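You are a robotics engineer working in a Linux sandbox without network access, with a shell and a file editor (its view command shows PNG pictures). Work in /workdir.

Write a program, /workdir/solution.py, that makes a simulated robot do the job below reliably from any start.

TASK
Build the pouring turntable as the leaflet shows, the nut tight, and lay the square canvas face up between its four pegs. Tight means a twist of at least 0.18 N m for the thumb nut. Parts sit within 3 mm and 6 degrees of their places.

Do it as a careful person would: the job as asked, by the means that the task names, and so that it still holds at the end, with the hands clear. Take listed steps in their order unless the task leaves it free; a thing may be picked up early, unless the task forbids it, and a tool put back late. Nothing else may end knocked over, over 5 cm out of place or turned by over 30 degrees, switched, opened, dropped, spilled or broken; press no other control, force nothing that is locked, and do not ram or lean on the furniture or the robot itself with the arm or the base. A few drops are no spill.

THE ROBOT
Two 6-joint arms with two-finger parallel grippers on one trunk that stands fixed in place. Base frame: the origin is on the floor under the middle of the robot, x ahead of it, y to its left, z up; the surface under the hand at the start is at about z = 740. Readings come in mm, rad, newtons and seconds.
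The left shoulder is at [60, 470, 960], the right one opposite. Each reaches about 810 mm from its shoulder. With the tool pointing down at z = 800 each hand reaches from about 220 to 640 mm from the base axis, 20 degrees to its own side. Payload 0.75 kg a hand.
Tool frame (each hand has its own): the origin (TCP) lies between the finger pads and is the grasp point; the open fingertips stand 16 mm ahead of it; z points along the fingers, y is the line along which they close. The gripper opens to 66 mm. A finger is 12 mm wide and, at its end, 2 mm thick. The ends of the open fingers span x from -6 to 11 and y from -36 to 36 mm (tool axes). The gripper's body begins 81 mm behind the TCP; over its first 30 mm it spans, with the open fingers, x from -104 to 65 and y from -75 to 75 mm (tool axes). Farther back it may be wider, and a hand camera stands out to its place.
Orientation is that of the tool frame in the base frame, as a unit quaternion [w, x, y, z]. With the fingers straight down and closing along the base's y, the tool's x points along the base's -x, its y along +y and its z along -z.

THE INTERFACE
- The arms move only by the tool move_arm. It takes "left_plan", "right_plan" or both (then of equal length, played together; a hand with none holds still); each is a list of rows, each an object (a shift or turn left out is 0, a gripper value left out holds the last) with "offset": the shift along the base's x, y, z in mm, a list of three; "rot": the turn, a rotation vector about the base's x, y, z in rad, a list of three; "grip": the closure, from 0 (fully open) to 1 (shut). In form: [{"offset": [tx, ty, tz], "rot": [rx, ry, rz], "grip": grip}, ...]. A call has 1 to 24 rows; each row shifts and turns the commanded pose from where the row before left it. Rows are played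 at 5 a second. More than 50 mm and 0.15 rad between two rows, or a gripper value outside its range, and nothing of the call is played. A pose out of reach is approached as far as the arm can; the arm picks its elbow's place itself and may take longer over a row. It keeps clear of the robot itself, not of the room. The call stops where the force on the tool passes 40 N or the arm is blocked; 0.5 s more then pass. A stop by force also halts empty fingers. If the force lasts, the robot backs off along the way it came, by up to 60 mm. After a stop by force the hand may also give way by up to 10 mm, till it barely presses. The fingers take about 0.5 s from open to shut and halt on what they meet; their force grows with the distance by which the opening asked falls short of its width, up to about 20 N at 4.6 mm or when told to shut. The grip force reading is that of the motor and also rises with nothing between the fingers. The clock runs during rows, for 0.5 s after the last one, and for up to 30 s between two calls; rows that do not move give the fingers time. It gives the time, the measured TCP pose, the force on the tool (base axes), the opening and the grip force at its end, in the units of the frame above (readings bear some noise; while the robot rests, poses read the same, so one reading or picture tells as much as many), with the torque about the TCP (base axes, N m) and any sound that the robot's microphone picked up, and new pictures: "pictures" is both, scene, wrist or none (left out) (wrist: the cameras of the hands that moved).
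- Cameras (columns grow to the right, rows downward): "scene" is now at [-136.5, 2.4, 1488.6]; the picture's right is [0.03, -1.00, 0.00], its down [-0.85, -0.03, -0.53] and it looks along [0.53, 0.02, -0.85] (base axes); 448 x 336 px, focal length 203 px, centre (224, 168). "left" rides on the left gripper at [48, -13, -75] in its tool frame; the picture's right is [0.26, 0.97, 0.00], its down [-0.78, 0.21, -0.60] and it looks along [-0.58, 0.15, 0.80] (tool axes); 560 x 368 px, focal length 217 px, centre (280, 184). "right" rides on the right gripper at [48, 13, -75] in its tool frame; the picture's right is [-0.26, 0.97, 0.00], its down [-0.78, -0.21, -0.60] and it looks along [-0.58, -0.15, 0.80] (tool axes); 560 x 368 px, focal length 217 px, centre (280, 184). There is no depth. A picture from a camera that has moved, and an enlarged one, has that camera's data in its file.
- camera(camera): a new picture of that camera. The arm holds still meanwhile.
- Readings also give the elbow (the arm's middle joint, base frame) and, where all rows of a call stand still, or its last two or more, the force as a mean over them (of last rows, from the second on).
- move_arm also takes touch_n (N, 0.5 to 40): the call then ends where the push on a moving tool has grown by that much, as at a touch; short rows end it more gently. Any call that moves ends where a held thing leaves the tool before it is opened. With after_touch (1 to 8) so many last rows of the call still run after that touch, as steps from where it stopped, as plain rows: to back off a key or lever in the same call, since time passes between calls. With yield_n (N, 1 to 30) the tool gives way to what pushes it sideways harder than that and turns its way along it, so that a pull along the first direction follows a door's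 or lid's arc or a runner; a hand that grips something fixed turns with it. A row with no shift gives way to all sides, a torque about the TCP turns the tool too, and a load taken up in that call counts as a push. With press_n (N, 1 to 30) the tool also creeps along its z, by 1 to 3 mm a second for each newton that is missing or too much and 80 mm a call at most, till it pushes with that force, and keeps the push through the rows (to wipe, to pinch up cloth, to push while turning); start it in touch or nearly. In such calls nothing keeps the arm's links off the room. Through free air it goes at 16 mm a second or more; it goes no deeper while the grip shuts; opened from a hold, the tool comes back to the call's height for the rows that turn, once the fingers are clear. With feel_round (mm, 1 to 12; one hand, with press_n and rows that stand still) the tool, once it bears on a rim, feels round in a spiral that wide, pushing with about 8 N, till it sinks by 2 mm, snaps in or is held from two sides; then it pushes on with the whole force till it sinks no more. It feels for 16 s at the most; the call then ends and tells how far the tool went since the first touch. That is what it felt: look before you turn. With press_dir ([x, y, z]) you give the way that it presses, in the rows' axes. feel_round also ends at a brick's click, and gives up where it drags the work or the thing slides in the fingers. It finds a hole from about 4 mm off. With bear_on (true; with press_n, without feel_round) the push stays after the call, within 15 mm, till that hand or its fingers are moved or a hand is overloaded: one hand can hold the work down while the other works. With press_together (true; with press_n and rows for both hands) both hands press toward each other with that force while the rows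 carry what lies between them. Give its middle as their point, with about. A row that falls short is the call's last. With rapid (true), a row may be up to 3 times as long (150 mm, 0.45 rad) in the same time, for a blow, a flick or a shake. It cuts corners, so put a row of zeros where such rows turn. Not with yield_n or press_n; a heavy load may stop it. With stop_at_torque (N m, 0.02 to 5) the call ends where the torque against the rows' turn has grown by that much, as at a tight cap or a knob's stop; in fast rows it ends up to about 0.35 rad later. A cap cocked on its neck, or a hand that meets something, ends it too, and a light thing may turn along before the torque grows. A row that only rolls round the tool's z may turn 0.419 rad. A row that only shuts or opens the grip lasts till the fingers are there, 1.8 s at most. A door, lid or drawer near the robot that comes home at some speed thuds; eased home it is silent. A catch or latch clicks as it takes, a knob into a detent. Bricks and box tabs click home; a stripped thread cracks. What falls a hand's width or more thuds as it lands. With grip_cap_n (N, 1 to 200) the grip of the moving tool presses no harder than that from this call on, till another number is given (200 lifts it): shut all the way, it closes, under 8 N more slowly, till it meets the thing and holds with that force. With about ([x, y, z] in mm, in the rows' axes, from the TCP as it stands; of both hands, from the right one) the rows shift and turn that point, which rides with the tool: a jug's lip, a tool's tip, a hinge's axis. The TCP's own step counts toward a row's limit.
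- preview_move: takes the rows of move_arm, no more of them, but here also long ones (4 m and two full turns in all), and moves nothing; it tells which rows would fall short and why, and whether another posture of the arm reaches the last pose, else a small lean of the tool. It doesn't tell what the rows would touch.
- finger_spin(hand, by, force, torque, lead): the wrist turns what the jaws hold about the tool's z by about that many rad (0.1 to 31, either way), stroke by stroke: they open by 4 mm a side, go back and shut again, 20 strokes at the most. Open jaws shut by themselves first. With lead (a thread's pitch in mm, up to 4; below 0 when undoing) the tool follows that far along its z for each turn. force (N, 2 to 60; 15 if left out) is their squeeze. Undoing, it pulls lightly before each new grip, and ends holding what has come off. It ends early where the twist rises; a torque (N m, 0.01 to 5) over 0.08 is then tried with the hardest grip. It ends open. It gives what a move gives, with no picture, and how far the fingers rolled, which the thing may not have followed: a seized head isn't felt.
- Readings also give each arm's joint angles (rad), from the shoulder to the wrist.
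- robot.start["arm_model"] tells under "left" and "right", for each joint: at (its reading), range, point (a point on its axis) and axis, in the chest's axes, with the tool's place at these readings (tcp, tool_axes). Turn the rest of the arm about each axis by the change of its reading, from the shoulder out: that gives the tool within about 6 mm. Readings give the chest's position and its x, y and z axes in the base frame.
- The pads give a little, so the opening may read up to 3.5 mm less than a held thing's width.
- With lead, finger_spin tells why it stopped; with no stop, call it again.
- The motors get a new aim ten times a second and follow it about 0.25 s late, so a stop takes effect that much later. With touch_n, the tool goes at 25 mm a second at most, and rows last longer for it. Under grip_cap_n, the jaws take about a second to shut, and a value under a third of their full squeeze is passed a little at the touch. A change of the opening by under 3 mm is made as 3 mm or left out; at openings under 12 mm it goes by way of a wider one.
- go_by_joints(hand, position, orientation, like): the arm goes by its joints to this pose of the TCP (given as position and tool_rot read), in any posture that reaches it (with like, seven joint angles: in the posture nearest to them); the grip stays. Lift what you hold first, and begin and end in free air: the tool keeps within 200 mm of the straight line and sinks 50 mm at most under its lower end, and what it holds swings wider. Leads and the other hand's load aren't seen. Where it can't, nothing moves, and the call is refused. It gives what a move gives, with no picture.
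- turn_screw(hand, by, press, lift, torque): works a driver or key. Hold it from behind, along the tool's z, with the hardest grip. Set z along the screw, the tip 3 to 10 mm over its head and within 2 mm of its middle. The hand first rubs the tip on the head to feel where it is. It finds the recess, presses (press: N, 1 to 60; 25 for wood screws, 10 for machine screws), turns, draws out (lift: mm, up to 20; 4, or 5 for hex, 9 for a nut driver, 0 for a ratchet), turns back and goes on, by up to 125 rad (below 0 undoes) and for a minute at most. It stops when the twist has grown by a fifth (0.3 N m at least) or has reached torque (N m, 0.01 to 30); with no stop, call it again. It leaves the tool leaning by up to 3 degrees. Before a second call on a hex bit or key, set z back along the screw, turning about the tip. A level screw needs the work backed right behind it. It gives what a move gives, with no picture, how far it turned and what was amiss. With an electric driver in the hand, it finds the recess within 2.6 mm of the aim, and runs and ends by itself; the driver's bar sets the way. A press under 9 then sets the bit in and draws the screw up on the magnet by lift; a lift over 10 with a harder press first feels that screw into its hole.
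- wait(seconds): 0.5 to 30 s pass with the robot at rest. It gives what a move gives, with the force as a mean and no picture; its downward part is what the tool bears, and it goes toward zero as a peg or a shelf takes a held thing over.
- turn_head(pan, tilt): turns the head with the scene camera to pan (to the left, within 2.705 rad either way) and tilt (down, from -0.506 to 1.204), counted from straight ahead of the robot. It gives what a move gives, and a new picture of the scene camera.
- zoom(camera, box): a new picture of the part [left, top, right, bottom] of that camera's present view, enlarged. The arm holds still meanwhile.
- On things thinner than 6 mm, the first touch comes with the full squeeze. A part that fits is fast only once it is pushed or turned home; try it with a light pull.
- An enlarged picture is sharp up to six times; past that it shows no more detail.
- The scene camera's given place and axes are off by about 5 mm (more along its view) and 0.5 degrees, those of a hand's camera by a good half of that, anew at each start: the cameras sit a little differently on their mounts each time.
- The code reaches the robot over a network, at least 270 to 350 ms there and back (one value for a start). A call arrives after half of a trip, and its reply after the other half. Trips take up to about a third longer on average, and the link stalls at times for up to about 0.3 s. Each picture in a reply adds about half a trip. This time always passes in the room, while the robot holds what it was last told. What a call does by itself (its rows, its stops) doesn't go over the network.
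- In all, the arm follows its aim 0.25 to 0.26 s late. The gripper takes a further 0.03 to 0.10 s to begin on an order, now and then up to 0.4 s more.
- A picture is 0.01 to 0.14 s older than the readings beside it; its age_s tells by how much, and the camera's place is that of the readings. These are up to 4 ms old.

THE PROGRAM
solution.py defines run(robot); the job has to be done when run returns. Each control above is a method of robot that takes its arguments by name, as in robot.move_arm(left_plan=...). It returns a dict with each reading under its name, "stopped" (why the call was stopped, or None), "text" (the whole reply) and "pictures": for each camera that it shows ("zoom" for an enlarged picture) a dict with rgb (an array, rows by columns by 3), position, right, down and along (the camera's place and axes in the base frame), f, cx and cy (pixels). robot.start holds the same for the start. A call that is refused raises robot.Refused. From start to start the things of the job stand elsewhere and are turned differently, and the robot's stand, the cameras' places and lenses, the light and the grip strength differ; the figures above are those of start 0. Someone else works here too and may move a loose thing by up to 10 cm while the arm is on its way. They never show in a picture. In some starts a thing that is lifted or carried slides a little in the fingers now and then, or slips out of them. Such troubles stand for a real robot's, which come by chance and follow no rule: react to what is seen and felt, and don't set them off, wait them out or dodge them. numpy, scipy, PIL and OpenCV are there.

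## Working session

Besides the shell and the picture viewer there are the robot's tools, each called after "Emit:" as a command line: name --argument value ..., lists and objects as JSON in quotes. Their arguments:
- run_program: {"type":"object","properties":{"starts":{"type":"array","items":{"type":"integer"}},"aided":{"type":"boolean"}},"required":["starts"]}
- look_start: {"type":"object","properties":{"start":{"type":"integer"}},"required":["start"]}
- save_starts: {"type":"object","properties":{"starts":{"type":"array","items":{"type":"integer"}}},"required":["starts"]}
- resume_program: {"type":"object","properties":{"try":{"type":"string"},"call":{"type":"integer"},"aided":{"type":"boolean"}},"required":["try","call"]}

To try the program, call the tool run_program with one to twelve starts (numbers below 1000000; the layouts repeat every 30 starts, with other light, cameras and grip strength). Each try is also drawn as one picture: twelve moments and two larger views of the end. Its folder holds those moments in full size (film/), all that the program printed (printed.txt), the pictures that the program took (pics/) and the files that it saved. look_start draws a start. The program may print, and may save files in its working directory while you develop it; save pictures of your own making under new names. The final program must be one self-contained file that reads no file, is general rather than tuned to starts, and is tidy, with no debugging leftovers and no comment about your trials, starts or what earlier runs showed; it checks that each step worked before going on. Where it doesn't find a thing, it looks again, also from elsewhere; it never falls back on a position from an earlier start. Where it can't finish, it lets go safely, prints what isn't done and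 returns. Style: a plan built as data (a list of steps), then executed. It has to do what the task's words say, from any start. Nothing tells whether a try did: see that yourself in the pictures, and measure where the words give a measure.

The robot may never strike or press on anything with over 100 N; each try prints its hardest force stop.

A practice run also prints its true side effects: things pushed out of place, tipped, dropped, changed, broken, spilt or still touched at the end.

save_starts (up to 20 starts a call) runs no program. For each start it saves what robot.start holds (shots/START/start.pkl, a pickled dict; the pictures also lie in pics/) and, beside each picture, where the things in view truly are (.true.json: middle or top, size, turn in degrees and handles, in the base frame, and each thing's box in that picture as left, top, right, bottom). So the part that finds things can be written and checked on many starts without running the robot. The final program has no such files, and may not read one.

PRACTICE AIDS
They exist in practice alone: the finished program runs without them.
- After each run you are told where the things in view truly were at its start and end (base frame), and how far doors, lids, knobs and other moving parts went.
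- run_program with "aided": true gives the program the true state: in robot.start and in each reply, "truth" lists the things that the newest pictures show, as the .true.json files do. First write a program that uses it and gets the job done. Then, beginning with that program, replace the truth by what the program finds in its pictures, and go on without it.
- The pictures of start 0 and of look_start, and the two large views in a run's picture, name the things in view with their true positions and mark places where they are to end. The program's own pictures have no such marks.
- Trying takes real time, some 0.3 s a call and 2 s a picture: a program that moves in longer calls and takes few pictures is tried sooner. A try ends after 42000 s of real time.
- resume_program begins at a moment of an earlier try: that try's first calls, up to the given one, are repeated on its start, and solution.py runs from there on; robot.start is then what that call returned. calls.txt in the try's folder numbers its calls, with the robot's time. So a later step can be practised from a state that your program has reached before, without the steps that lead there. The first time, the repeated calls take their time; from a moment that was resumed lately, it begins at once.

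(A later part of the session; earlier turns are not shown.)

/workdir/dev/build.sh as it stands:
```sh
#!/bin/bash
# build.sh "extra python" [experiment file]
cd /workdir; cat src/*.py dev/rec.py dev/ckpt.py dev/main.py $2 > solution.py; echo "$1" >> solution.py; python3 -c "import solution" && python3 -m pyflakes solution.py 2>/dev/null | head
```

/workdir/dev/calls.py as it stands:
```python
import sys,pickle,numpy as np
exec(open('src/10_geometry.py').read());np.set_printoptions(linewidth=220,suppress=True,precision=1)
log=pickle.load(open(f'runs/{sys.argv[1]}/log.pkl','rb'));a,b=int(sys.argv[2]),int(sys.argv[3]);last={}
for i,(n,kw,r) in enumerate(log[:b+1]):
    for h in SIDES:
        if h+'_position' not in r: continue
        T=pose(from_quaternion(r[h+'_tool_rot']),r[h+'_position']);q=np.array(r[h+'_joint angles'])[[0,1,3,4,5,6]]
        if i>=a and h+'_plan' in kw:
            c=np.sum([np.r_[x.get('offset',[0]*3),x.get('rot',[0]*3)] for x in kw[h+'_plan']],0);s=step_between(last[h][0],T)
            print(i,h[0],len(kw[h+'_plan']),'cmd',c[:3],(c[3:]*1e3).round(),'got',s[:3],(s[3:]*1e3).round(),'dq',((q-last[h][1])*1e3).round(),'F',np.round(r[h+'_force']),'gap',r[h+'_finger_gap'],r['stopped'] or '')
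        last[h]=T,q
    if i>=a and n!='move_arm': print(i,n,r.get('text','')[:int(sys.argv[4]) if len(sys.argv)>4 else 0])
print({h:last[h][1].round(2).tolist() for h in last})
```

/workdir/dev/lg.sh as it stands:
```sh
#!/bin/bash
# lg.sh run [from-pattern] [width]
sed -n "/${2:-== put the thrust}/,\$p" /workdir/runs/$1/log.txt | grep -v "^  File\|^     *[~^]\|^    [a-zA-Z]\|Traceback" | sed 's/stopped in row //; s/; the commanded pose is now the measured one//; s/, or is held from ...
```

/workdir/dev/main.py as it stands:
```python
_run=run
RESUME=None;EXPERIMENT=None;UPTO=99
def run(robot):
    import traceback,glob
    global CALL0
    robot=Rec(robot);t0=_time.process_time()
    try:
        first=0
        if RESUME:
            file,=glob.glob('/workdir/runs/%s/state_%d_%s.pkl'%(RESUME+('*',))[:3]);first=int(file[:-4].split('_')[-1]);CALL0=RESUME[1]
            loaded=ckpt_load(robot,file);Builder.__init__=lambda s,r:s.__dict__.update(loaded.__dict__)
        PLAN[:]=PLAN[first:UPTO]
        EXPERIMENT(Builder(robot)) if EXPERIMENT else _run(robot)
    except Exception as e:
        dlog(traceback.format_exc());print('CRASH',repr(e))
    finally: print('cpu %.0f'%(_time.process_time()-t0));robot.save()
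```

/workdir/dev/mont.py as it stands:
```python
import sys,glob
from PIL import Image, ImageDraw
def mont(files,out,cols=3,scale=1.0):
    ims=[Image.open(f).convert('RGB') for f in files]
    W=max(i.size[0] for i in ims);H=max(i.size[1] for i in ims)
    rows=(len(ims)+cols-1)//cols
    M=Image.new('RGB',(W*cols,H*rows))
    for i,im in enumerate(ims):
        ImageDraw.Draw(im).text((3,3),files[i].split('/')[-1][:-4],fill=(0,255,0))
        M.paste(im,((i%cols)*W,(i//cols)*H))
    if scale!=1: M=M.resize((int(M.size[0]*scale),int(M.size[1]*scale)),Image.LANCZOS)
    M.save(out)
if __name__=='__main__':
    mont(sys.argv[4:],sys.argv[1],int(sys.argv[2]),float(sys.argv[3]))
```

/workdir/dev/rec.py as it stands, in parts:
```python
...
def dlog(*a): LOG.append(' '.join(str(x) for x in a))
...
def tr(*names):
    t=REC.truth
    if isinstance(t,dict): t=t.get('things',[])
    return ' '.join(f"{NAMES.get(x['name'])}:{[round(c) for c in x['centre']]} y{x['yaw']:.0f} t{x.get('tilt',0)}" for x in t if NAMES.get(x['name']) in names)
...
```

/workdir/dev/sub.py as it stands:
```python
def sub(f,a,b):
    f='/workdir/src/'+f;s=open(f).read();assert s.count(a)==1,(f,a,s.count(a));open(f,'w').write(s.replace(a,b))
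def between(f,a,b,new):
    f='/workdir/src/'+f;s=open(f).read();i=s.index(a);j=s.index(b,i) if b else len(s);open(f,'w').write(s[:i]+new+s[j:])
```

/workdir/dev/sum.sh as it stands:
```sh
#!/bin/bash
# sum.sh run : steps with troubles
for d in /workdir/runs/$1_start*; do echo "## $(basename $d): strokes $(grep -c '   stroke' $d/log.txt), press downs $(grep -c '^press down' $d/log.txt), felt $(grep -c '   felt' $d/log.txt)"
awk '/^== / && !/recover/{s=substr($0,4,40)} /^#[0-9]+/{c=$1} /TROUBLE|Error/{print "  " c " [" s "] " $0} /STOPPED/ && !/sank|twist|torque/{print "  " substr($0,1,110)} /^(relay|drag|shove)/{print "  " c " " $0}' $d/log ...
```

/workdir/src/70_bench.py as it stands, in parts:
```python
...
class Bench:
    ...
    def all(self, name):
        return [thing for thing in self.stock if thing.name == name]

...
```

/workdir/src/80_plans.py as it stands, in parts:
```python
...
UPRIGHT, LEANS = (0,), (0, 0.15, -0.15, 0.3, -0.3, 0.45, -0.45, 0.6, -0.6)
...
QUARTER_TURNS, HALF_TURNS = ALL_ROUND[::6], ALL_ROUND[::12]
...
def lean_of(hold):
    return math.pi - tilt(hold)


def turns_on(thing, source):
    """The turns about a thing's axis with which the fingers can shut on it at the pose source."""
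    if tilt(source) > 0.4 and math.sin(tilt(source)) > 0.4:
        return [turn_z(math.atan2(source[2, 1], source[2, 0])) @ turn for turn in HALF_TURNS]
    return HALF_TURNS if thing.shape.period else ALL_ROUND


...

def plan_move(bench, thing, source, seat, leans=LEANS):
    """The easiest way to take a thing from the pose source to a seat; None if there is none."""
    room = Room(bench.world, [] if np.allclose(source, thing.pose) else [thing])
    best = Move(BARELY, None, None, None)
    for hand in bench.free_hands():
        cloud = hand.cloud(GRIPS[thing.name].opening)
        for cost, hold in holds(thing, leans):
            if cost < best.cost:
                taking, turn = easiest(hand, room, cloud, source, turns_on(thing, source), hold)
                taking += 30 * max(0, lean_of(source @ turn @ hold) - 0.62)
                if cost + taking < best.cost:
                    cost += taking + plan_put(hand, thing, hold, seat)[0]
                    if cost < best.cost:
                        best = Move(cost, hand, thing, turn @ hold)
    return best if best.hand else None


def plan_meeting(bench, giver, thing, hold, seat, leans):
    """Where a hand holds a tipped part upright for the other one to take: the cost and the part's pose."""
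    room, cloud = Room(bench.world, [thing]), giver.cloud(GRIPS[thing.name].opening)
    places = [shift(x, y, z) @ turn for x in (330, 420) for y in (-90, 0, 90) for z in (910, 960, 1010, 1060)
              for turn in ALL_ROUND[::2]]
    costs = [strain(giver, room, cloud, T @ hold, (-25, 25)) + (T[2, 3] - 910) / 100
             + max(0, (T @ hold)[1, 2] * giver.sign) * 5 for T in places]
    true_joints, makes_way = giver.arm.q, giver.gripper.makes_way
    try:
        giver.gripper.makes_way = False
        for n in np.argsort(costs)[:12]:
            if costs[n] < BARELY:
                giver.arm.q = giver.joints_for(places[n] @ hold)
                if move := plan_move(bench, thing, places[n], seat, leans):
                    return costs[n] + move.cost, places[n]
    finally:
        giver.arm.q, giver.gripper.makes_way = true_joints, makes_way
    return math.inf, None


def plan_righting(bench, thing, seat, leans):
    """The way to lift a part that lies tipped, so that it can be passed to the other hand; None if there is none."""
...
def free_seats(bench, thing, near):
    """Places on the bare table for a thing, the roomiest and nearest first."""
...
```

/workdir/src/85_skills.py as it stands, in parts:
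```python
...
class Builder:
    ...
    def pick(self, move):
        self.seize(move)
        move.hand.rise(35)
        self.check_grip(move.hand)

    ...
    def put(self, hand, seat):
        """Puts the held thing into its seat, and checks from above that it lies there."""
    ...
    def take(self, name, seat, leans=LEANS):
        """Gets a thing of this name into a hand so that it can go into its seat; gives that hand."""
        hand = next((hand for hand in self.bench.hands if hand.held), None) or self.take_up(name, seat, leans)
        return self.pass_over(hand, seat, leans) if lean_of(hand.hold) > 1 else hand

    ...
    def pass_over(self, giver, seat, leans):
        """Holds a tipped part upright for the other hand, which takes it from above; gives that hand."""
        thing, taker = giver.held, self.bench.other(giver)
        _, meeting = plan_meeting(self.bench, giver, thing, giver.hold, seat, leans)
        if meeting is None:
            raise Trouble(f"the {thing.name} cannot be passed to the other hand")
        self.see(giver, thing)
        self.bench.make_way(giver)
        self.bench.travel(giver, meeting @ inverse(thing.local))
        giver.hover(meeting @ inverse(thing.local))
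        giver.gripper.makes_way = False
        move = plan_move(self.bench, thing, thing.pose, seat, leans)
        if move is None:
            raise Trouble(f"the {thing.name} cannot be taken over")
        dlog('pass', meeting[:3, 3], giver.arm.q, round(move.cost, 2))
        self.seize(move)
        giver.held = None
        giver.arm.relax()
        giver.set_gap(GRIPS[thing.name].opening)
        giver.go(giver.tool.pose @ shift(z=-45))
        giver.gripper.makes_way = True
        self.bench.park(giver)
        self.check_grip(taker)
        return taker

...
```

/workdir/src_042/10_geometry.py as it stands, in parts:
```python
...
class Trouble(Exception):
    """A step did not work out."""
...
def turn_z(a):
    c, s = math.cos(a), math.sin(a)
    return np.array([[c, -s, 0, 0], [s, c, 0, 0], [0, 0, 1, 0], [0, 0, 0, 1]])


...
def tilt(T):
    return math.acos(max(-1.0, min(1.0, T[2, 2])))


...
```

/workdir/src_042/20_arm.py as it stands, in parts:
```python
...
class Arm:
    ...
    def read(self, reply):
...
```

View /workdir/runs/044_start10/film.png

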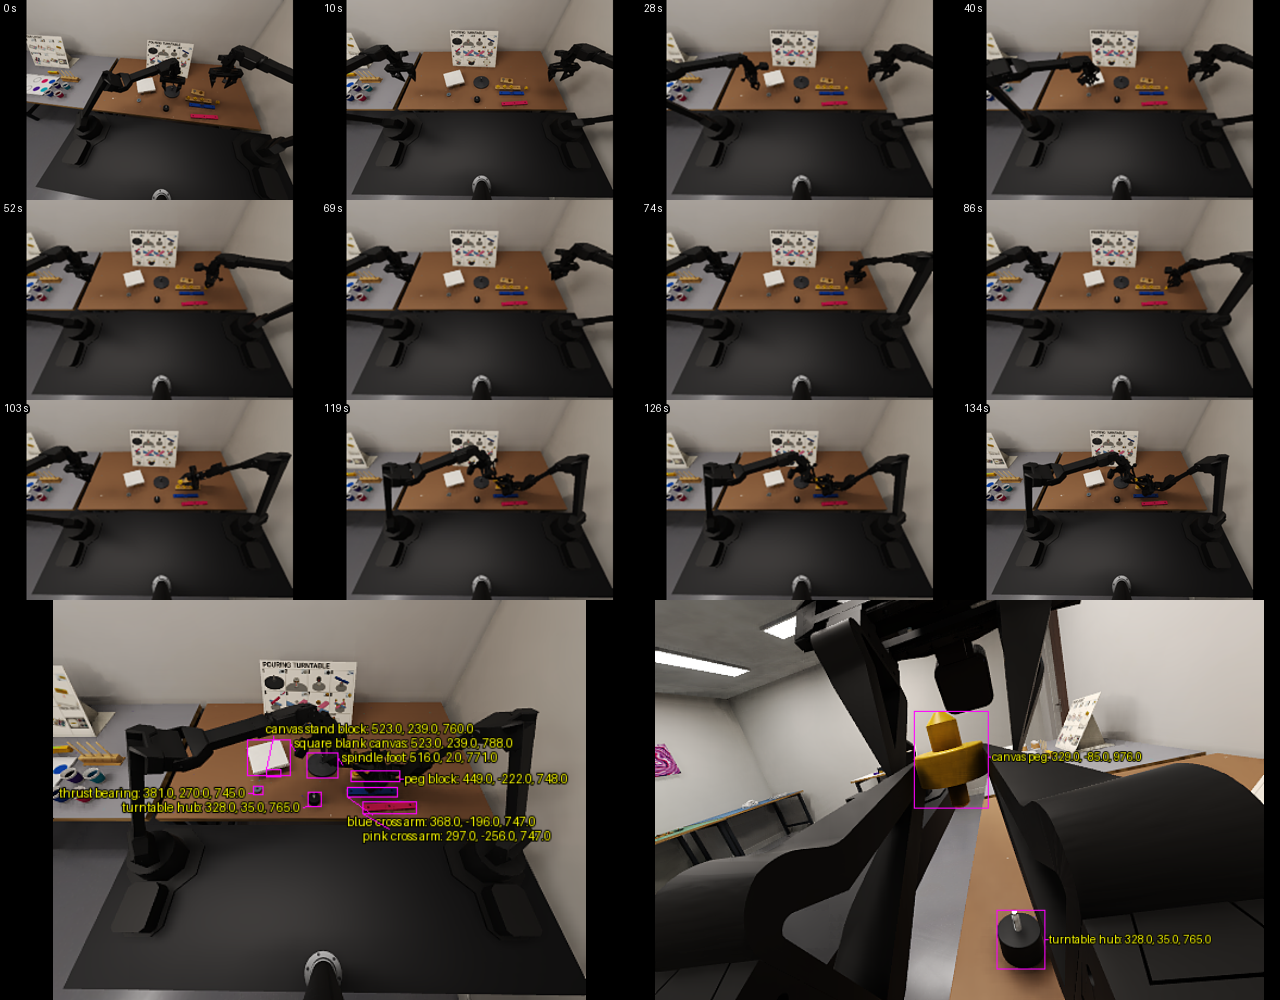

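```bash
cd /workdir; python3 dev/calls.py 044_start10 44 58 | cut -c1-260; python3 dev/mont.py /tmp/m.png 2 1 runs/044_start10/ov015.jpg runs/044_start10/ov016.jpg runs/044_start10/ov017.jpg runs/044_start10/pics/068_left.png
```

```text
44 l 24 cmd [  54.9 -456.3   62.7] [-752.  212. 1181.] got [  55.4 -453.6   55.4] [-534.  239. 1272.] dq [  818.   705. -1003.   269.  -123.  2064.] F [-8. 10. -4.] gap 42.8 
45 l 6 cmd [-58.8 -88.6 -10.4] [-126.  214.  186.] got [-54.9 -88.3 -11.5] [-120.  207.  194.] dq [ 147.  152. -182.   57.  -43.  389.] F [-8. 14. -3.] gap 42.8 
46 camera 
47 l 2 cmd [-4.8  7.6  5.3] [-15.  -5.   7.] got [-1.5  3.6 -4.2] [-6.  1. 13.] dq [  0. -28.  63.   5. -44.   2.] F [  8. -14.   4.] gap 42.8 
48 l 1 cmd [-5.4 -1.  -4.2] [  8.   6. -12.] got [-5.9 -0.1 -4.3] [ 3.  4. -6.] dq [  9.  -7.  26.   2. -14.  -3.] F [  9. -15.   3.] gap 42.8 
49 l 2 cmd [ 6.7 -1.  -9.8] [15.  9.  4.] got [-0.5 -0.3 -0.2] [ 3.  4. -7.] dq [  0.   6. -10.   2.  12.  -4.] F [-8. 12. -4.] gap 42.8 
50 l 2 cmd [  3.3   2.2 -23.7] [5. 1. 7.] got [  3.4   1.5 -18.3] [-3. -4.  7.] dq [ -7.   0.  62.  14. -62. -24.] F [ 1. -4.  4.] gap 42.8 
51 l 1 cmd [-0.4 -0.9 -3.8] [ 1. -0. -2.] got [ 1.2 -1.1 -2.4] [-2. -1.  2.] dq [ 0.  3.  2.  2. -9. -2.] F [ 0. -2.  4.] gap 42.8 
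52 l 1 cmd [-1.   0.5 -1.3] [ 3.  2. -2.] got [ 0.   0.4 -2.3] [2. 2. 1.] dq [ 0.  0.  7.  0. -5.  0.] F [ 2. -3.  4.] gap 42.8 
53 camera 
54 l 1 cmd [-0.3  0.4 -4.3] [ 2.  1. -1.] got [ 0.1  1.2 -4. ] [ 4. -1.  0.] dq [ 0.  2. 11. -4. -7. -2.] F [ 2. -3.  4.] gap 42.8 
55 l 1 cmd [-1.4 -0.6 -3.6] [-4.  6. -4.] got [-1.9 -1.  -3.3] [ 0.  7. -7.] dq [  0.   3.   3.  14.  -2. -12.] F [ 1. -2.  4.] gap 42.8 
56 l 1 cmd [ 0.3  0.2 -2.6] [ 1. -1.  1.] got [-0.2  0.3 -3.2] [ 0.  2. -4.] dq [ 0.  0. 11.  2. -9. -5.] F [ 1. -3.  3.] gap 42.8 
57 l 2 cmd [0 0 0] [0. 0. 0.] got [ 0.9  0.7 -1.7] [-1.  1. -0.] dq [-4.  0.  5.  7. -5. -7.] F [ 2. -3.  4.] gap 37.4 
58 l 2 cmd [0 0 0] [0. 0. 0.] got [ 0.2  0.1 -0.2] [-0. -0. -1.] dq [ 0.  0.  0. -2.  0.  0.] F [-0.  1. -1.] gap 47.3 
{'left': [1.03, 0.57, 1.11, 0.34, 0.95, 2.48], 'right': [0.58, 0.6, 2.15, 2.23, 1.7, 0.36]}
```

View /tmp/m.png

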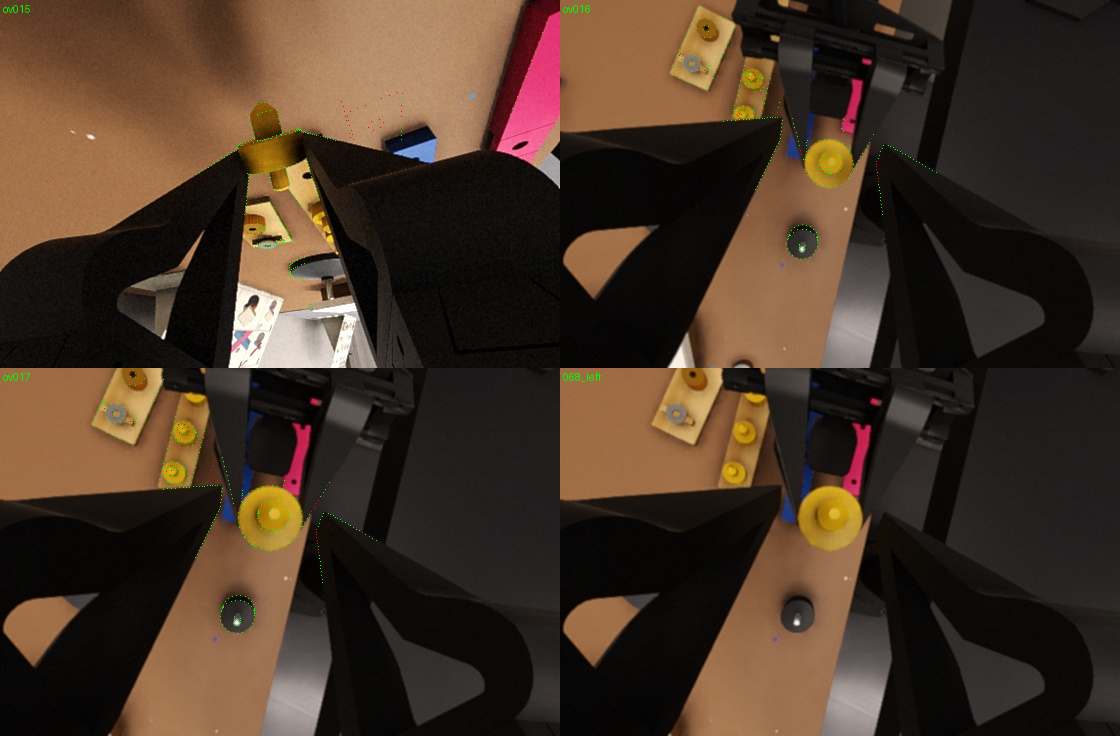

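```bash
cd /workdir; cat > /tmp/p.py <<'E'
exec(open('/workdir/dev/sub.py').read())
sub('80_plans.py','''def plan_move(bench, thing, source, seat, leans=LEANS):
    """The easiest way to take a thing from the pose source to a seat; None if there is none."""''',
'''def turns_across(hold):
    """The turns with which the fingers shut crosswise to those of a hand that has this hold."""
    return [turn_z(math.atan2(hold[1, 1], hold[0, 1]) + aside) @ turn for turn in HALF_TURNS for aside in (0, 0.2, -0.2)]


def plan_move(bench, thing, source, seat, leans=LEANS, turns=None):
    """The easiest way to take a thing from the pose source to a seat; None if there is none."""''')
sub('80_plans.py','''source, turns_on(thing, source), hold)
                taking +=''','''source, turns or turns_on(thing, source), hold)
                taking +=''')
sub('80_plans.py','''plan_move(bench, thing, places[n], seat, leans):''','''plan_move(bench, thing, places[n], seat, leans, turns_across(hold)):''')
sub('85_skills.py','''        move = plan_move(self.bench, thing, thing.pose, seat, leans)
        if move is None:
            raise Trouble(f"the {thing.name} cannot be taken over")''','''        move = plan_move(self.bench, thing, thing.pose, seat, leans, turns_across(giver.hold))
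        if move is None:
            raise Trouble(f"the {thing.name} cannot be taken over")''')
E
python3 /tmp/p.py; ls runs/044_start10/*.pkl; cat > dev/e5.py <<'E'

def EXPERIMENT(B):
    b=B.bench
    t=next(t for t in b.all('peg') if t.known and tilt(t.pose)>0.4)
    for stop in free_seats(b,t,(350,-100))[:1]:
        mv=plan_righting(b,t,stop,LEANS);dlog('righting',mv and (mv.hand.side,mv.cost,lean_of(mv.hold)))
        B.pick(mv);h=B.take('peg',stop);B.put(h,stop);dlog(tr('peg'))
E
```

```text
runs/044_start10/log.pkl
runs/044_start10/state_28_0.pkl
```

```bash
cd /workdir; dev/build.sh "RESUME=('044_start10',28)" dev/e5.py
```

```text
(no output)
```

Emit:
resume_program --try "044_start10" --call 28 --aided true

```text
start 10: the program ran to its end; ended at 169 s after 56 calls; force stops 0; side effects: none; picture: runs/045_start10/film.png
truly, at the start (base frame, mm): spindle foot middle [516.0, 2.0, 771.0], turned -48.0 degrees; thrust bearing middle [381.0, 270.0, 745.0], turned -156.0 degrees; turntable hub middle [328.0, 35.0, 765.0], turned -145.0 degrees; blue cross arm middle [393.0, -247.0, 747.0], turned -91.0 degrees; pink cross arm middle [297.0, -256.0, 747.0], turned -86.0 degrees; steel washer middle [539.0, -196.0, 757.0], turned -101.0 degrees; canvas peg middle [452.0, -139.0, 763.0], turned -92.0 degrees; canvas peg middle [450.0, -194.0, 763.0], turned -92.0 degrees; canvas peg middle [448.0, -249.0, 763.0], turned -92.0 degrees; canvas peg middle [441.0, -377.0, 754.0], turned -16.0 degrees; square blank canvas middle [523.0, 239.0, 788.0], turned -69.0 degrees; thumb nut middle [529.0, -250.0, 753.0], turned -101.0 degrees; peg block middle [449.0, -222.0, 748.0], turned -92.0 degrees; canvas stand block middle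 [523.0, 239.0, 760.0], turned -69.0 degrees; washer board middle [534.0, -225.0, 748.0], turned -101.0 degrees
truly, at the end (base frame, mm): spindle foot middle [516.0, 2.0, 771.0], turned -48.0 degrees; thrust bearing middle [381.0, 270.0, 745.0], turned -156.0 degrees; turntable hub middle [328.0, 35.0, 765.0], turned -145.0 degrees; blue cross arm middle [393.0, -247.0, 747.0], turned -91.0 degrees; pink cross arm middle [297.0, -256.0, 747.0], turned -86.0 degrees; canvas peg middle [452.0, -139.0, 763.0], turned -92.0 degrees; canvas peg middle [450.0, -194.0, 763.0], turned -92.0 degrees; canvas peg middle [448.0, -249.0, 763.0], turned -92.0 degrees; canvas peg middle [352.0, -88.0, 759.0], turned 100.0 degrees; square blank canvas middle [523.0, 239.0, 788.0], turned -69.0 degrees; peg block middle [449.0, -222.0, 748.0], turned -92.0 degrees; washer board middle [534.0, -225.0, 748.0], turned -101.0 degrees; canvas stand block middle [523.0, 239.0, 760.0], turned -69.0 degrees
cpu 3
```

```bash
cd /workdir; cat runs/045_start10/log.txt | cut -c1-250
```

```text
righting ('right', np.float64(0.7907356749991086), 1.9129070730873232)
#3 pic1 right: foot 0.75/1.4(-4.1,-4.8,0.2), *peg 0.69/0.8(-5.0,-5.3,-0.3)
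#7 pic2 right: foot 0.74/0.9(-4.1,-4.7,0.1), *peg 0.69/0.6(-5.0,-5.3,-0.3)
#18 pic3 right: foot 0.77/1.2(-4.1,-4.6,0.1), *peg 0.63/1.4(-4.8,-5.0,-0.3)
pass [420.   0. 960.] [0.63 0.8  1.59 2.27 1.44 0.61] 3.45
#24 pic4 left: foot 0.59/1.0(-3.8,-4.8,0.2), *peg 0.61/1.6(-3.2,-5.6,-1.3)
#27 pic5 left: foot 0.60/0.4(-3.8,-4.8,0.2), *peg 0.66/0.5(-3.2,-5.4,-1.1)
#41 pic6 left: *peg 0.58/2.0(-3.2,-3.1,-0.6)
#43 pic7 left: *peg 0.63/1.5(-3.0,-2.6,-0.7)
   lower 4 | 1.6 e0.5 F3 | -0.0 e0.3 F5
#51 pic8 left: *peg 0.75/0.7(-3.1,-3.4,-0.2)
   miss [-1.08 -0.53 -0.25]
#56 pic9 left: *peg 0.76/0.9(-2.8,-3.6,-0.1)
peg:[452, -139, 763] y-92 t0 peg:[450, -194, 763] y-92 t0 peg:[448, -249, 763] y-92 t0 peg:[352, -88, 759] y100 t0
```

```bash
cd /workdir; dev/build.sh ""
```

```text
(no output)
```

Emit:
run_program --starts '[10,9,12,13,14,15]' --aided true

```text
start 10: the program ran to its end; ended at 1296 s after 773 calls; force stops 0; side effects: none; picture: runs/046_start10/film.png
truly, at the start (base frame, mm): spindle foot middle [516.0, 2.0, 771.0], turned -48.0 degrees; thrust bearing middle [381.0, 270.0, 745.0], turned -156.0 degrees; turntable hub middle [328.0, 35.0, 765.0], turned -145.0 degrees; blue cross arm middle [393.0, -247.0, 747.0], turned -91.0 degrees; pink cross arm middle [297.0, -256.0, 747.0], turned -86.0 degrees; steel washer middle [539.0, -196.0, 757.0], turned -101.0 degrees; canvas peg middle [452.0, -139.0, 763.0], turned -92.0 degrees; canvas peg middle [450.0, -194.0, 763.0], turned -92.0 degrees; canvas peg middle [448.0, -249.0, 763.0], turned -92.0 degrees; canvas peg middle [441.0, -377.0, 754.0], turned -16.0 degrees; square blank canvas middle [523.0, 239.0, 788.0], turned -69.0 degrees; thumb nut middle [529.0, -250.0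, 753.0], turned -101.0 degrees; peg block middle [449.0, -222.0, 748.0], turned -92.0 degrees; canvas stand block middle [523.0, 239.0, 760.0], turned -69.0 degrees; washer board middle [534.0, -225.0, 748.0], turned -101.0 degrees
truly, at the end (base frame, mm): spindle foot middle [376.0, -8.0, 771.0], turned -43.0 degrees; thrust bearing middle [376.0, -7.0, 775.0], turned 70.0 degrees; turntable hub middle [376.0, -8.0, 806.0], turned 56.0 degrees; blue cross arm middle [376.0, -7.0, 816.0], turned 28.0 degrees; pink cross arm middle [376.0, -7.0, 816.0], turned 118.0 degrees; steel washer middle [376.0, -8.0, 824.0], turned -72.0 degrees; canvas peg middle [337.0, 64.0, 830.0], turned -127.0 degrees; canvas peg middle [448.0, 31.0, 830.0], turned -137.0 degrees; canvas peg middle [304.0, -46.0, 830.0], turned -63.0 degrees; canvas peg middle [414.0, -80.0, 830.0], turned 113.0 degrees; square blank canvas middle [377.0, -8.0, 844.0], turned -152.0 degrees; thumb nut middle [376.0, -8.0, 830.0], turned 8.0 degrees; peg block middle [447.0, -225.0, 748.0], turned -91.0 degrees; canvas stand block middle [525.0, 240.0, 760.0], turned -71.0 degrees; washer board middle [532.0, -220.0, 748.0], turned -102.0 degrees
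The nut is tight at 0.33 N m.
Trying to lay the canvas between the pegs: no free way for the left hand.
The turntable is built and the canvas lies on it.
cpu 53

start 9: the program ran to its end; ended at 1023 s after 652 calls; force stops 0; side effects: none; picture: runs/046_start9/film.png
truly, at the start (base frame, mm): spindle foot middle [462.0, 21.0, 771.0], turned 62.0 degrees; thrust bearing middle [404.0, 161.0, 745.0], turned -53.0 degrees; turntable hub middle [309.0, 249.0, 765.0], turned 4.0 degrees; blue cross arm middle [313.0, -167.0, 747.0], turned -89.0 degrees; pink cross arm middle [259.0, -175.0, 747.0], turned -92.0 degrees; steel washer middle [542.0, -134.0, 757.0], turned -89.0 degrees; canvas peg middle [415.0, -133.0, 763.0], turned -95.0 degrees; canvas peg middle [410.0, -187.0, 763.0], turned -95.0 degrees; canvas peg middle [404.0, -242.0, 763.0], turned -95.0 degrees; canvas peg middle [458.0, -371.0, 759.0], turned -109.0 degrees; square blank canvas middle [463.0, 273.0, 788.0], turned -113.0 degrees; thumb nut middle [543.0, -203.0, 753.0], turned -44.0 degrees; peg block middle [407.0, -215.0, 748.0], turned -95.0 degrees; washer board middle [542.0, -164.0, 748.0], turned -89.0 degrees; canvas stand block middle [463.0, 273.0, 760.0], turned -113.0 degrees
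truly, at the end (base frame, mm): spindle foot middle [288.0, 46.0, 771.0], turned 60.0 degrees; thrust bearing middle [288.0, 46.0, 775.0], turned 176.0 degrees; turntable hub middle [288.0, 46.0, 806.0], turned -94.0 degrees; blue cross arm middle [287.0, 46.0, 816.0], turned 17.0 degrees; pink cross arm middle [287.0, 45.0, 816.0], turned 109.0 degrees; canvas peg middle [209.0, 21.0, 830.0], turned -78.0 degrees; canvas peg middle [314.0, -32.0, 830.0], turned -15.0 degrees; canvas peg middle [261.0, 123.0, 830.0], turned 1.0 degrees; canvas peg middle [366.0, 70.0, 830.0], turned -3.0 degrees; square blank canvas middle [287.0, 45.0, 844.0], turned -162.0 degrees; canvas stand block middle [463.0, 273.0, 760.0], turned -113.0 degrees; peg block middle [406.0, -217.0, 748.0], turned -95.0 degrees; washer board middle [544.0, -168.0, 748.0], turned -88.0 degrees
The nut is tight at 0.29 N m.
The turntable is built and the canvas lies on it.
cpu 46

start 12: the program ran to its end; ended at 460 s after 282 calls; force stops 0; side effects: none; picture: runs/046_start12/film.png
truly, at the start (base frame, mm): spindle foot middle [400.0, 47.0, 771.0], turned -21.0 degrees; thrust bearing middle [457.0, 222.0, 745.0], turned -163.0 degrees; turntable hub middle [304.0, 372.0, 765.0], turned -102.0 degrees; blue cross arm middle [369.0, -205.0, 747.0], turned -86.0 degrees; pink cross arm middle [306.0, -162.0, 747.0], turned -93.0 degrees; canvas peg middle [432.0, -90.0, 763.0], turned -86.0 degrees; canvas peg middle [436.0, -145.0, 763.0], turned -86.0 degrees; canvas peg middle [439.0, -200.0, 763.0], turned -86.0 degrees; canvas peg middle [538.0, -274.0, 759.0], turned 168.0 degrees; square blank canvas middle [570.0, 248.0, 788.0], turned -109.0 degrees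; thumb nut middle [536.0, -126.0, 753.0], turned 87.0 degrees; peg block middle [437.0, -173.0, 748.0], turned -86.0 degrees; washer board middle [556.0, -98.0, 748.0], turned -76.0 degrees
truly, at the end (base frame, mm): spindle foot middle [293.0, 37.0, 771.0], turned -22.0 degrees; turntable hub middle [293.0, 36.0, 806.0], turned 119.0 degrees; blue cross arm middle [294.0, 36.0, 816.0], turned 24.0 degrees; pink cross arm middle [294.0, 36.0, 816.0], turned 114.0 degrees; steel washer middle [294.0, 36.0, 824.0], turned -26.0 degrees; canvas peg middle [432.0, -90.0, 763.0], turned -86.0 degrees; canvas peg middle [436.0, -145.0, 763.0], turned -86.0 degrees; canvas peg middle [439.0, -200.0, 763.0], turned -86.0 degrees; canvas peg middle [538.0, -274.0, 759.0], turned 168.0 degrees; square blank canvas middle [570.0, 248.0, 788.0], turned -109.0 degrees; thumb nut middle [536.0, -126.0, 753.0], turned 87.0 degrees; peg block middle [437.0, -173.0, 748.0], turned -86.0 degrees; canvas stand block middle [570.0, 248.0, 760.0], turned -109.0 degrees
Trying to set the thumb nut on the stud: the nut cannot be brought to its place.
Trying to set the thumb nut on the stud: the nut cannot be brought to its place.
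Trying to set the thumb nut on the stud: the nut cannot be brought to its place.
Trying to set the thumb nut on the stud: the nut cannot be brought to its place.
Trying to set the thumb nut on the stud: the nut cannot be brought to its place.
Trying to set the thumb nut on the stud: the nut cannot be brought to its place.
Not done: set the thumb nut on the stud; screw the thumb nut tight; put a peg into the first hole of the blue arm; put a peg into the second hole of the blue arm; put a peg into the first hole of the pink arm; put a peg into the second hole of the pink arm; lay the canvas between the pegs
cpu 48

start 13: the program ran to its end; ended at 1387 s after 853 calls; force stops 0; side effects: none; picture: runs/046_start13/film.png
truly, at the start (base frame, mm): spindle foot middle [465.0, 104.0, 771.0], turned 169.0 degrees; turntable hub middle [285.0, 132.0, 765.0], turned 19.0 degrees; blue cross arm middle [287.0, -177.0, 747.0], turned -88.0 degrees; pink cross arm middle [204.0, -212.0, 747.0], turned -92.0 degrees; steel washer middle [469.0, -90.0, 757.0], turned -113.0 degrees; canvas peg middle [355.0, -42.0, 763.0], turned -88.0 degrees; canvas peg middle [356.0, -97.0, 763.0], turned -88.0 degrees; canvas peg middle [358.0, -152.0, 763.0], turned -88.0 degrees; canvas peg middle [320.0, -403.0, 759.0], turned -130.0 degrees; square blank canvas middle [422.0, 315.0, 788.0], turned -88.0 degrees; thumb nut middle [435.0, -151.0, 753.0], turned 164.0 degrees; peg block middle [357.0, -124.0, 748.0], turned -88.0 degrees; washer board middle [457.0, -118.0, 748.0], turned -113.0 degrees; canvas stand block middle [422.0, 315.0, 760.0], turned -88.0 degrees; leaflet middle [668.0, 5.0, 873.0], turned -88.0 degrees
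truly, at the end (base frame, mm): spindle foot middle [297.0, 73.0, 771.0], turned 169.0 degrees; blue cross arm middle [297.0, 74.0, 816.0], turned 15.0 degrees; pink cross arm middle [297.0, 74.0, 816.0], turned 104.0 degrees; canvas peg middle [277.0, 153.0, 830.0], turned 47.0 degrees; canvas peg middle [218.0, 53.0, 830.0], turned 62.0 degrees; canvas peg middle [318.0, -6.0, 830.0], turned -74.0 degrees; canvas peg middle [376.0, 95.0, 830.0], turned 65.0 degrees; square blank canvas middle [296.0, 74.0, 844.0], turned -76.0 degrees; canvas stand block middle [422.0, 315.0, 760.0], turned -88.0 degrees; peg block middle [353.0, -124.0, 748.0], turned -88.0 degrees; washer board middle [458.0, -116.0, 748.0], turned -113.0 degrees
The nut is tight at 0.26 N m.
Trying to put a peg into the second hole of the blue arm: row 1 steps farther than a row can; nothing moved.
The turntable is built and the canvas lies on it.
cpu 60

start 14: the program ran to its end; ended at 1190 s after 727 calls; force stops 0; side effects: none; picture: runs/046_start14/film.png
truly, at the start (base frame, mm): spindle foot middle [441.0, 53.0, 771.0], turned 162.0 degrees; thrust bearing middle [280.0, 253.0, 745.0], turned 10.0 degrees; turntable hub middle [219.0, 163.0, 765.0], turned 147.0 degrees; blue cross arm middle [280.0, -178.0, 747.0], turned -90.0 degrees; steel washer middle [468.0, -180.0, 757.0], turned -96.0 degrees; canvas peg middle [334.0, -122.0, 763.0], turned -87.0 degrees; canvas peg middle [337.0, -177.0, 763.0], turned -87.0 degrees; canvas peg middle [340.0, -232.0, 763.0], turned -87.0 degrees; canvas peg middle [308.0, -385.0, 759.0], turned -66.0 degrees; square blank canvas middle [433.0, 268.0, 788.0], turned -109.0 degrees; thumb nut middle [440.0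, -233.0, 753.0], turned 63.0 degrees; peg block middle [339.0, -205.0, 748.0], turned -87.0 degrees; washer board middle [465.0, -209.0, 748.0], turned -96.0 degrees; leaflet middle [667.0, 172.0, 873.0], turned -85.0 degrees
truly, at the end (base frame, mm): spindle foot middle [303.0, 31.0, 771.0], turned 159.0 degrees; thrust bearing middle [303.0, 31.0, 775.0], turned 94.0 degrees; turntable hub middle [303.0, 31.0, 806.0], turned -172.0 degrees; blue cross arm middle [303.0, 32.0, 816.0], turned 20.0 degrees; pink cross arm middle [303.0, 32.0, 816.0], turned 110.0 degrees; canvas peg middle [275.0, 108.0, 830.0], turned -158.0 degrees; canvas peg middle [331.0, -45.0, 830.0], turned -69.0 degrees; canvas peg middle [226.0, 3.0, 830.0], turned -112.0 degrees; canvas peg middle [379.0, 60.0, 831.0], turned -136.0 degrees; square blank canvas middle [302.0, 32.0, 844.0], turned -160.0 degrees; canvas stand block middle [435.0, 274.0, 760.0], turned -111.0 degrees; peg block middle [337.0, -208.0, 748.0], turned -87.0 degrees; washer board middle [460.0, -203.0, 748.0], turned -96.0 degrees
Trying to put the pink arm across it: the pink arm is not where it should be.
The nut is tight at 0.27 N m.
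The turntable is built and the canvas lies on it.
cpu 49

start 15: the program ran to its end; ended at 1113 s after 729 calls; force stops 0; side effects: none; picture: runs/046_start15/film.png
truly, at the start (base frame, mm): spindle foot middle [392.0, 30.0, 771.0], turned -101.0 degrees; thrust bearing middle [432.0, 395.0, 745.0], turned -156.0 degrees; turntable hub middle [526.0, 137.0, 765.0], turned -149.0 degrees; blue cross arm middle [370.0, -182.0, 747.0], turned -95.0 degrees; pink cross arm middle [296.0, -232.0, 747.0], turned -98.0 degrees; steel washer middle [567.0, -57.0, 757.0], turned -60.0 degrees; canvas peg middle [431.0, -91.0, 763.0], turned -87.0 degrees; canvas peg middle [434.0, -146.0, 763.0], turned -87.0 degrees; canvas peg middle [437.0, -201.0, 763.0], turned -87.0 degrees; canvas peg middle [497.0, -254.0, 759.0], turned -46.0 degrees; square blank canvas middle [471.0, 299.0, 788.0], turned -72.0 degrees; peg block middle [436.0, -173.0, 748.0], turned -87.0 degrees; washer board middle [582.0, -83.0, 748.0], turned -60.0 degrees; canvas stand block middle [471.0, 299.0, 760.0], turned -72.0 degrees
truly, at the end (base frame, mm): spindle foot middle [313.0, 33.0, 771.0], turned -101.0 degrees; turntable hub middle [312.0, 33.0, 806.0], turned 54.0 degrees; blue cross arm middle [312.0, 33.0, 816.0], turned 18.0 degrees; pink cross arm middle [313.0, 33.0, 816.0], turned 108.0 degrees; steel washer middle [312.0, 33.0, 824.0], turned -20.0 degrees; canvas peg middle [287.0, 111.0, 830.0], turned -100.0 degrees; canvas peg middle [234.0, 8.0, 830.0], turned -114.0 degrees; canvas peg middle [338.0, -45.0, 830.0], turned -54.0 degrees; canvas peg middle [390.0, 58.0, 830.0], turned 17.0 degrees; square blank canvas middle [312.0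, 33.0, 844.0], turned -72.0 degrees; thumb nut middle [312.0, 33.0, 830.0], turned 110.0 degrees; canvas stand block middle [471.0, 299.0, 760.0], turned -72.0 degrees; peg block middle [435.0, -176.0, 748.0], turned -87.0 degrees
Trying to put the hub on the spindle: the left hand does not get to the hub.
The nut is tight at 0.25 N m.
The turntable is built and the canvas lies on it.
cpu 56
```

```bash
cd /workdir; dev/sum.sh 046; ls runs/046_start12/*.pkl; dev/lg.sh 046_start12 "== set the thumb" | head -30; grep -n "discover" runs/046_start12/log.txt | head -30
```

```text
## 046_start10: strokes 12, press downs 0, felt 3
  #98 shove left [-132.91   -6.3     0.  ]
  #729 [lay the canvas between the pegs canvas] !! TROUBLE no free way for the left hand
## 046_start12: strokes 0, press downs 1, felt 2
  #98 shove left [-107.67   -6.95    0.  ]
  #247 [set the thumb nut on the stud nut] !! TROUBLE the nut cannot be brought to its place
  #255 [set the thumb nut on the stud nut] !! TROUBLE the nut cannot be brought to its place
  #262 [set the thumb nut on the stud nut] !! TROUBLE the nut cannot be brought to its place
  #268 [set the thumb nut on the stud nut] !! TROUBLE the nut cannot be brought to its place
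  #274 [set the thumb nut on the stud nut] !! TROUBLE the nut cannot be brought to its place
  #280 [set the thumb nut on the stud nut] !! TROUBLE the nut cannot be brought to its place
## 046_start13: strokes 11, press downs 3, felt 2
  #96 shove left [-173.67  -32.72    0.  ]
  #156 drag right [59.84  0.    0.  ]
  #257 relay right [470.  90.]
  #687 [put a peg into the second hole of the bl] !! TROUBLE row 1 steps farther than a row can; nothing moved
## 046_start14: strokes 10, press downs 0, felt 3
  #101 shove left [-133.72  -25.94    0.  ]
  #159 drag right [66.46  0.    0.  ]
  #175 [put the pink arm across it pink arm] !! TROUBLE the pink arm is not where it should be
  #189 drag right [64.4  0.   0. ]
## 046_start15: strokes 8, press downs 0, felt 2
  #77 [put the hub on the spindle hub] !! TROUBLE the left hand does not get to the hub
  #132 shove left [-77.6    0.68   0.  ]
  #279 relay right [470.  60.]
## 046_start9: strokes 8, press downs 0, felt 1
  #115 shove left [-176.86   17.28    0.  ]
runs/046_start12/log.pkl
runs/046_start12/state_0_0.pkl
runs/046_start12/state_118_4.pkl
runs/046_start12/state_160_5.pkl
runs/046_start12/state_194_6.pkl
runs/046_start12/state_247_7.pkl
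runs/046_start12/state_24_1.pkl
runs/046_start12/state_255_7.pkl
runs/046_start12/state_262_7.pkl
runs/046_start12/state_268_7.pkl
runs/046_start12/state_274_7.pkl
runs/046_start12/state_280_7.pkl
runs/046_start12/state_59_2.pkl
runs/046_start12/state_98_3.pkl
== set the thumb nut on the stud nut
!! TROUBLE the nut cannot be brought to its place
== recover
#255 pic58 scene: foot 0.61/0.9(-2.2,-0.6,0.4)
#255 pic58 scene: foot 0.62/1.6(-2.1,-0.7,0.4)
#255 pic58 scene: 
== set the thumb nut on the stud nut
!! TROUBLE the nut cannot be brought to its place
== recover
#262 pic62 scene: foot 0.60/0.9(-2.1,-0.7,0.4)
#262 pic62 scene: foot 0.62/1.4(-2.1,-0.7,0.4)
#262 pic62 scene: 
== set the thumb nut on the stud nut
!! TROUBLE the nut cannot be brought to its place
== recover
#268 pic66 scene: foot 0.61/0.9(-2.1,-0.7,0.4)
#268 pic66 scene: foot 0.62/1.4(-2.0,-0.7,0.4)
#268 pic66 scene: 
== set the thumb nut on the stud nut
!! TROUBLE the nut cannot be brought to its place
== recover
#274 pic70 scene: foot 0.61/0.9(-2.0,-0.7,0.4)
#274 pic70 scene: foot 0.63/1.4(-2.0,-0.7,0.4)
#274 pic70 scene: 
== set the thumb nut on the stud nut
!! TROUBLE the nut cannot be brought to its place
== recover
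#280 pic74 scene: foot 0.61/0.8(-1.9,-0.8,0.4)
#280 pic74 scene: foot 0.63/1.4(-1.9,-0.8,0.4)
#280 pic74 scene: 
6:  discover canvas [568. 248. 780.] (-2.1,-0.3,0.5)
8:  discover foot [401.  45. 740.] (0.7,-2.0,-0.0)
10:  discover leaflet [689. 105. 740.] 
12:  discover blue arm [ 371. -207.  740.] (1.7,-1.8,-0.0)
14:  discover pink arm [ 306. -165.  740.] (0.3,-2.5,0.0)
16:  discover peg block [ 436. -174.  740.] (-0.7,-0.8,0.0)
18:  discover washer board [554. -98. 740.] 
20:  discover hub [299. 372. 740.] (-4.6,0.0,0.5) (0, 0):0.86 (0, 2):0.55 (0, 3):0.43
22:  discover bearing [453. 222. 740.] (-3.8,0.5,0.5)
24:  discover peg [ 434. -146.  744.] (-1.8,-1.1,-0.0) (4, 0):0.77
26:  discover peg [430. -91. 744.] (-1.6,-1.1,-0.0) (4, 0):0.74
28:  discover peg [ 438. -201.  744.] (-0.8,-0.9,-0.0) (4, 0):0.72
30:  discover peg [ 537. -275.  740.] (-0.9,-0.6,-0.0) (0, 0):0.74 (0, 1):0.54 (0, 2):0.49 (0, 3):0.53
32:  discover nut [ 536. -126.  740.] (0.0,-0.3,-7.5)
34:  discover washer [547. -68. 756.] (-2.0,-0.1,-0.0)
59:  discover hub [301. 373. 740.] (-3.1,0.5,0.5) (0, 0):0.84 (0, 2):0.35 (0, 3):0.37 (0, 4):0.19!
```

```bash
cd /workdir; ls dev shots; head -c 600 dev/replay.py; echo; for f in dev/t1[0-9].py dev/t2[0-9].py; do echo "## $f $(head -c 150 $f | tr '\n' ' ')"; done
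```

```text
dev:
ba.pkl
base.py
build.sh
calls.py
ckpt.py
colours.pkl
ds_005_start0.pkl
ds_007_start1.pkl
ds_007_start2.pkl
ds_007_start3.pkl
ds_007_start9.pkl
e1.py
e2.py
e3.py
e4.py
e5.py
ex1.py
ex10.py
ex11.py
ex12.py
ex13.py
ex14.py
ex2.py
ex3.py
ex4.py
ex5.py
ex6.py
ex7.py
ex8.py
ex9.py
fake.py
fit0.py
lg.sh
main.py
mkckpt.py
mont.py
off.py
rec.py
replay.py
rows.pkl
show7.py
show7b.py
show7c.py
show7d.py
sub.py
sum.sh
t1.pkl
t1.py
t10.py
t11.py
t12.py
t13.py
t14.py
t15.py
t16.py
t17.py
t18.py
t19.py
t2.py
t20.py
t21.py
t22.py
t23.py
t24.py
t25.py
t3.py
t4.py
t5.py
t6.py
t7.py
t8.py
t9.py
truth.py
v1.py
v2.py
v3.py

shots:
0
1
10
11
12
13
14
15
16
17
18
19
2
3
4
5
6
7
8
9
"""exact replay: M=load(run) gives the module dict of that run's solution; play(M,run,upto) runs it till call upto."""
import sys,pickle,glob,os,numpy as np
from PIL import Image
class Stop(BaseException): pass
class Replay:
    class Refused(Exception): pass
    def __init__(s,run,upto=10**9):
        s.dir=os.path.abspath(f'/workdir/runs/{run}');s.log=pickle.load(open(s.dir+'/log.pkl','rb'));s.i=0;s.upto=upto;s.start=s.log[0][2]
    def pic(s,i):
        k=sum(len(r.get('pictures') or ()) for _,_,r in s.log[1:i])
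        f=sorted((f for f in glob.glob(f'{s.dir}/pics/*.png') if '/000_' not in
## dev/t10.py import sys;sys.path.insert(0,'dev') from t7 import * DOWN=np.array([[-1,0,0],[0,1,0],[0,0,-1.]]) run,h='007_start9','right' log=pickle.load(open(f'run
## dev/t11.py import glob,json,numpy as np,cv2 from PIL import Image exec(open('src/10_geometry.py').read()) # silhouette of the fingers at the bulge, as rays in th
## dev/t12.py import sys,pickle for f in ('10_geometry','20_arm'): exec(open(f'src/{f}.py').read()) np.set_printoptions(linewidth=220,suppress=True,precision=2) def
## dev/t13.py src=open('dev/t12.py').read();exec(src[:src.index("def load")]) log=pickle.load(open(f'runs/{sys.argv[1]}/log.pkl','rb'));h=sys.argv[2] class Rb: star
## dev/t14.py exec(open('dev/fake.py').read()) for s in range(20):     B,b=fake(s);assemble(b,2);f=b['foot'].pose;t=time.time()     msg=f"{s} foot {f[:2,3].round()}
## dev/t15.py exec(open('dev/replay.py').read()) run=sys.argv[1];M=load(run);W=M['World'];fit=W.fit def f(s,view,thing,search=None,commit=True):     H=s.relative(th
## dev/t16.py exec(open('dev/replay.py').read()) import cv2 run=sys.argv[1];M=load(run);B=play(M,run,int(sys.argv[2]));b=B.bench;w=b.world;v=b.view;t=b[sys.argv[3]]
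## dev/t17.py exec(open('dev/fake.py').read()) z=np.zeros(6) for s in range(20):     B,b=fake(s);fill(b);assemble(b,2);shove(b);w=b.world     yaw=b.right.bearing_of
## dev/t18.py src=open('dev/t12.py').read();exec(src[:src.index("def load")]) X=[];Y=[] for run in sys.argv[1:]:     log=pickle.load(open(f'runs/{run}/log.pkl','rb'
## dev/t19.py exec(open('dev/fake.py').read()) z=np.zeros(6) for s in range(20):     B,b=fake(s);fill(b);assemble(b,2);shove(b);w=b.world     b['foot'].local=pose(t
## dev/t20.py import sys,pickle,numpy as np exec(open('src/10_geometry.py').read());exec(open('src/20_arm.py').read());np.set_printoptions(linewidth=220,suppress=Tr
## dev/t21.py import sys,pickle,numpy as np from scipy.optimize import least_squares exec(open('src/10_geometry.py').read());exec(open('src/20_arm.py').read());np.s
## dev/t22.py exec(open('dev/replay.py').read()) M=load('034_start4');pb=M['plan_brace'] def spy(bench,hand):     g=M;import itertools     print('foot',bench['foot'
## dev/t23.py exec(open('dev/replay.py').read()) run=sys.argv[1];M=load(run);M['CKPT_DIR']='/tmp';g=M;study=M['Bench'].study;rows=[] def spy(b,view,wanted=()):     
## dev/t24.py import pickle,sys,numpy as np sys.path.insert(0,'/workdir') from solution import from_quaternion for run in sys.argv[1:]:     L=pickle.load(open(f'/wo
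## dev/t25.py exec(open('/workdir/dev/replay.py').read()) import cv2 sys.path.insert(0,'/workdir');import solution as S S.OVERLAY=False;out=[] for run in sys.argv[1
```

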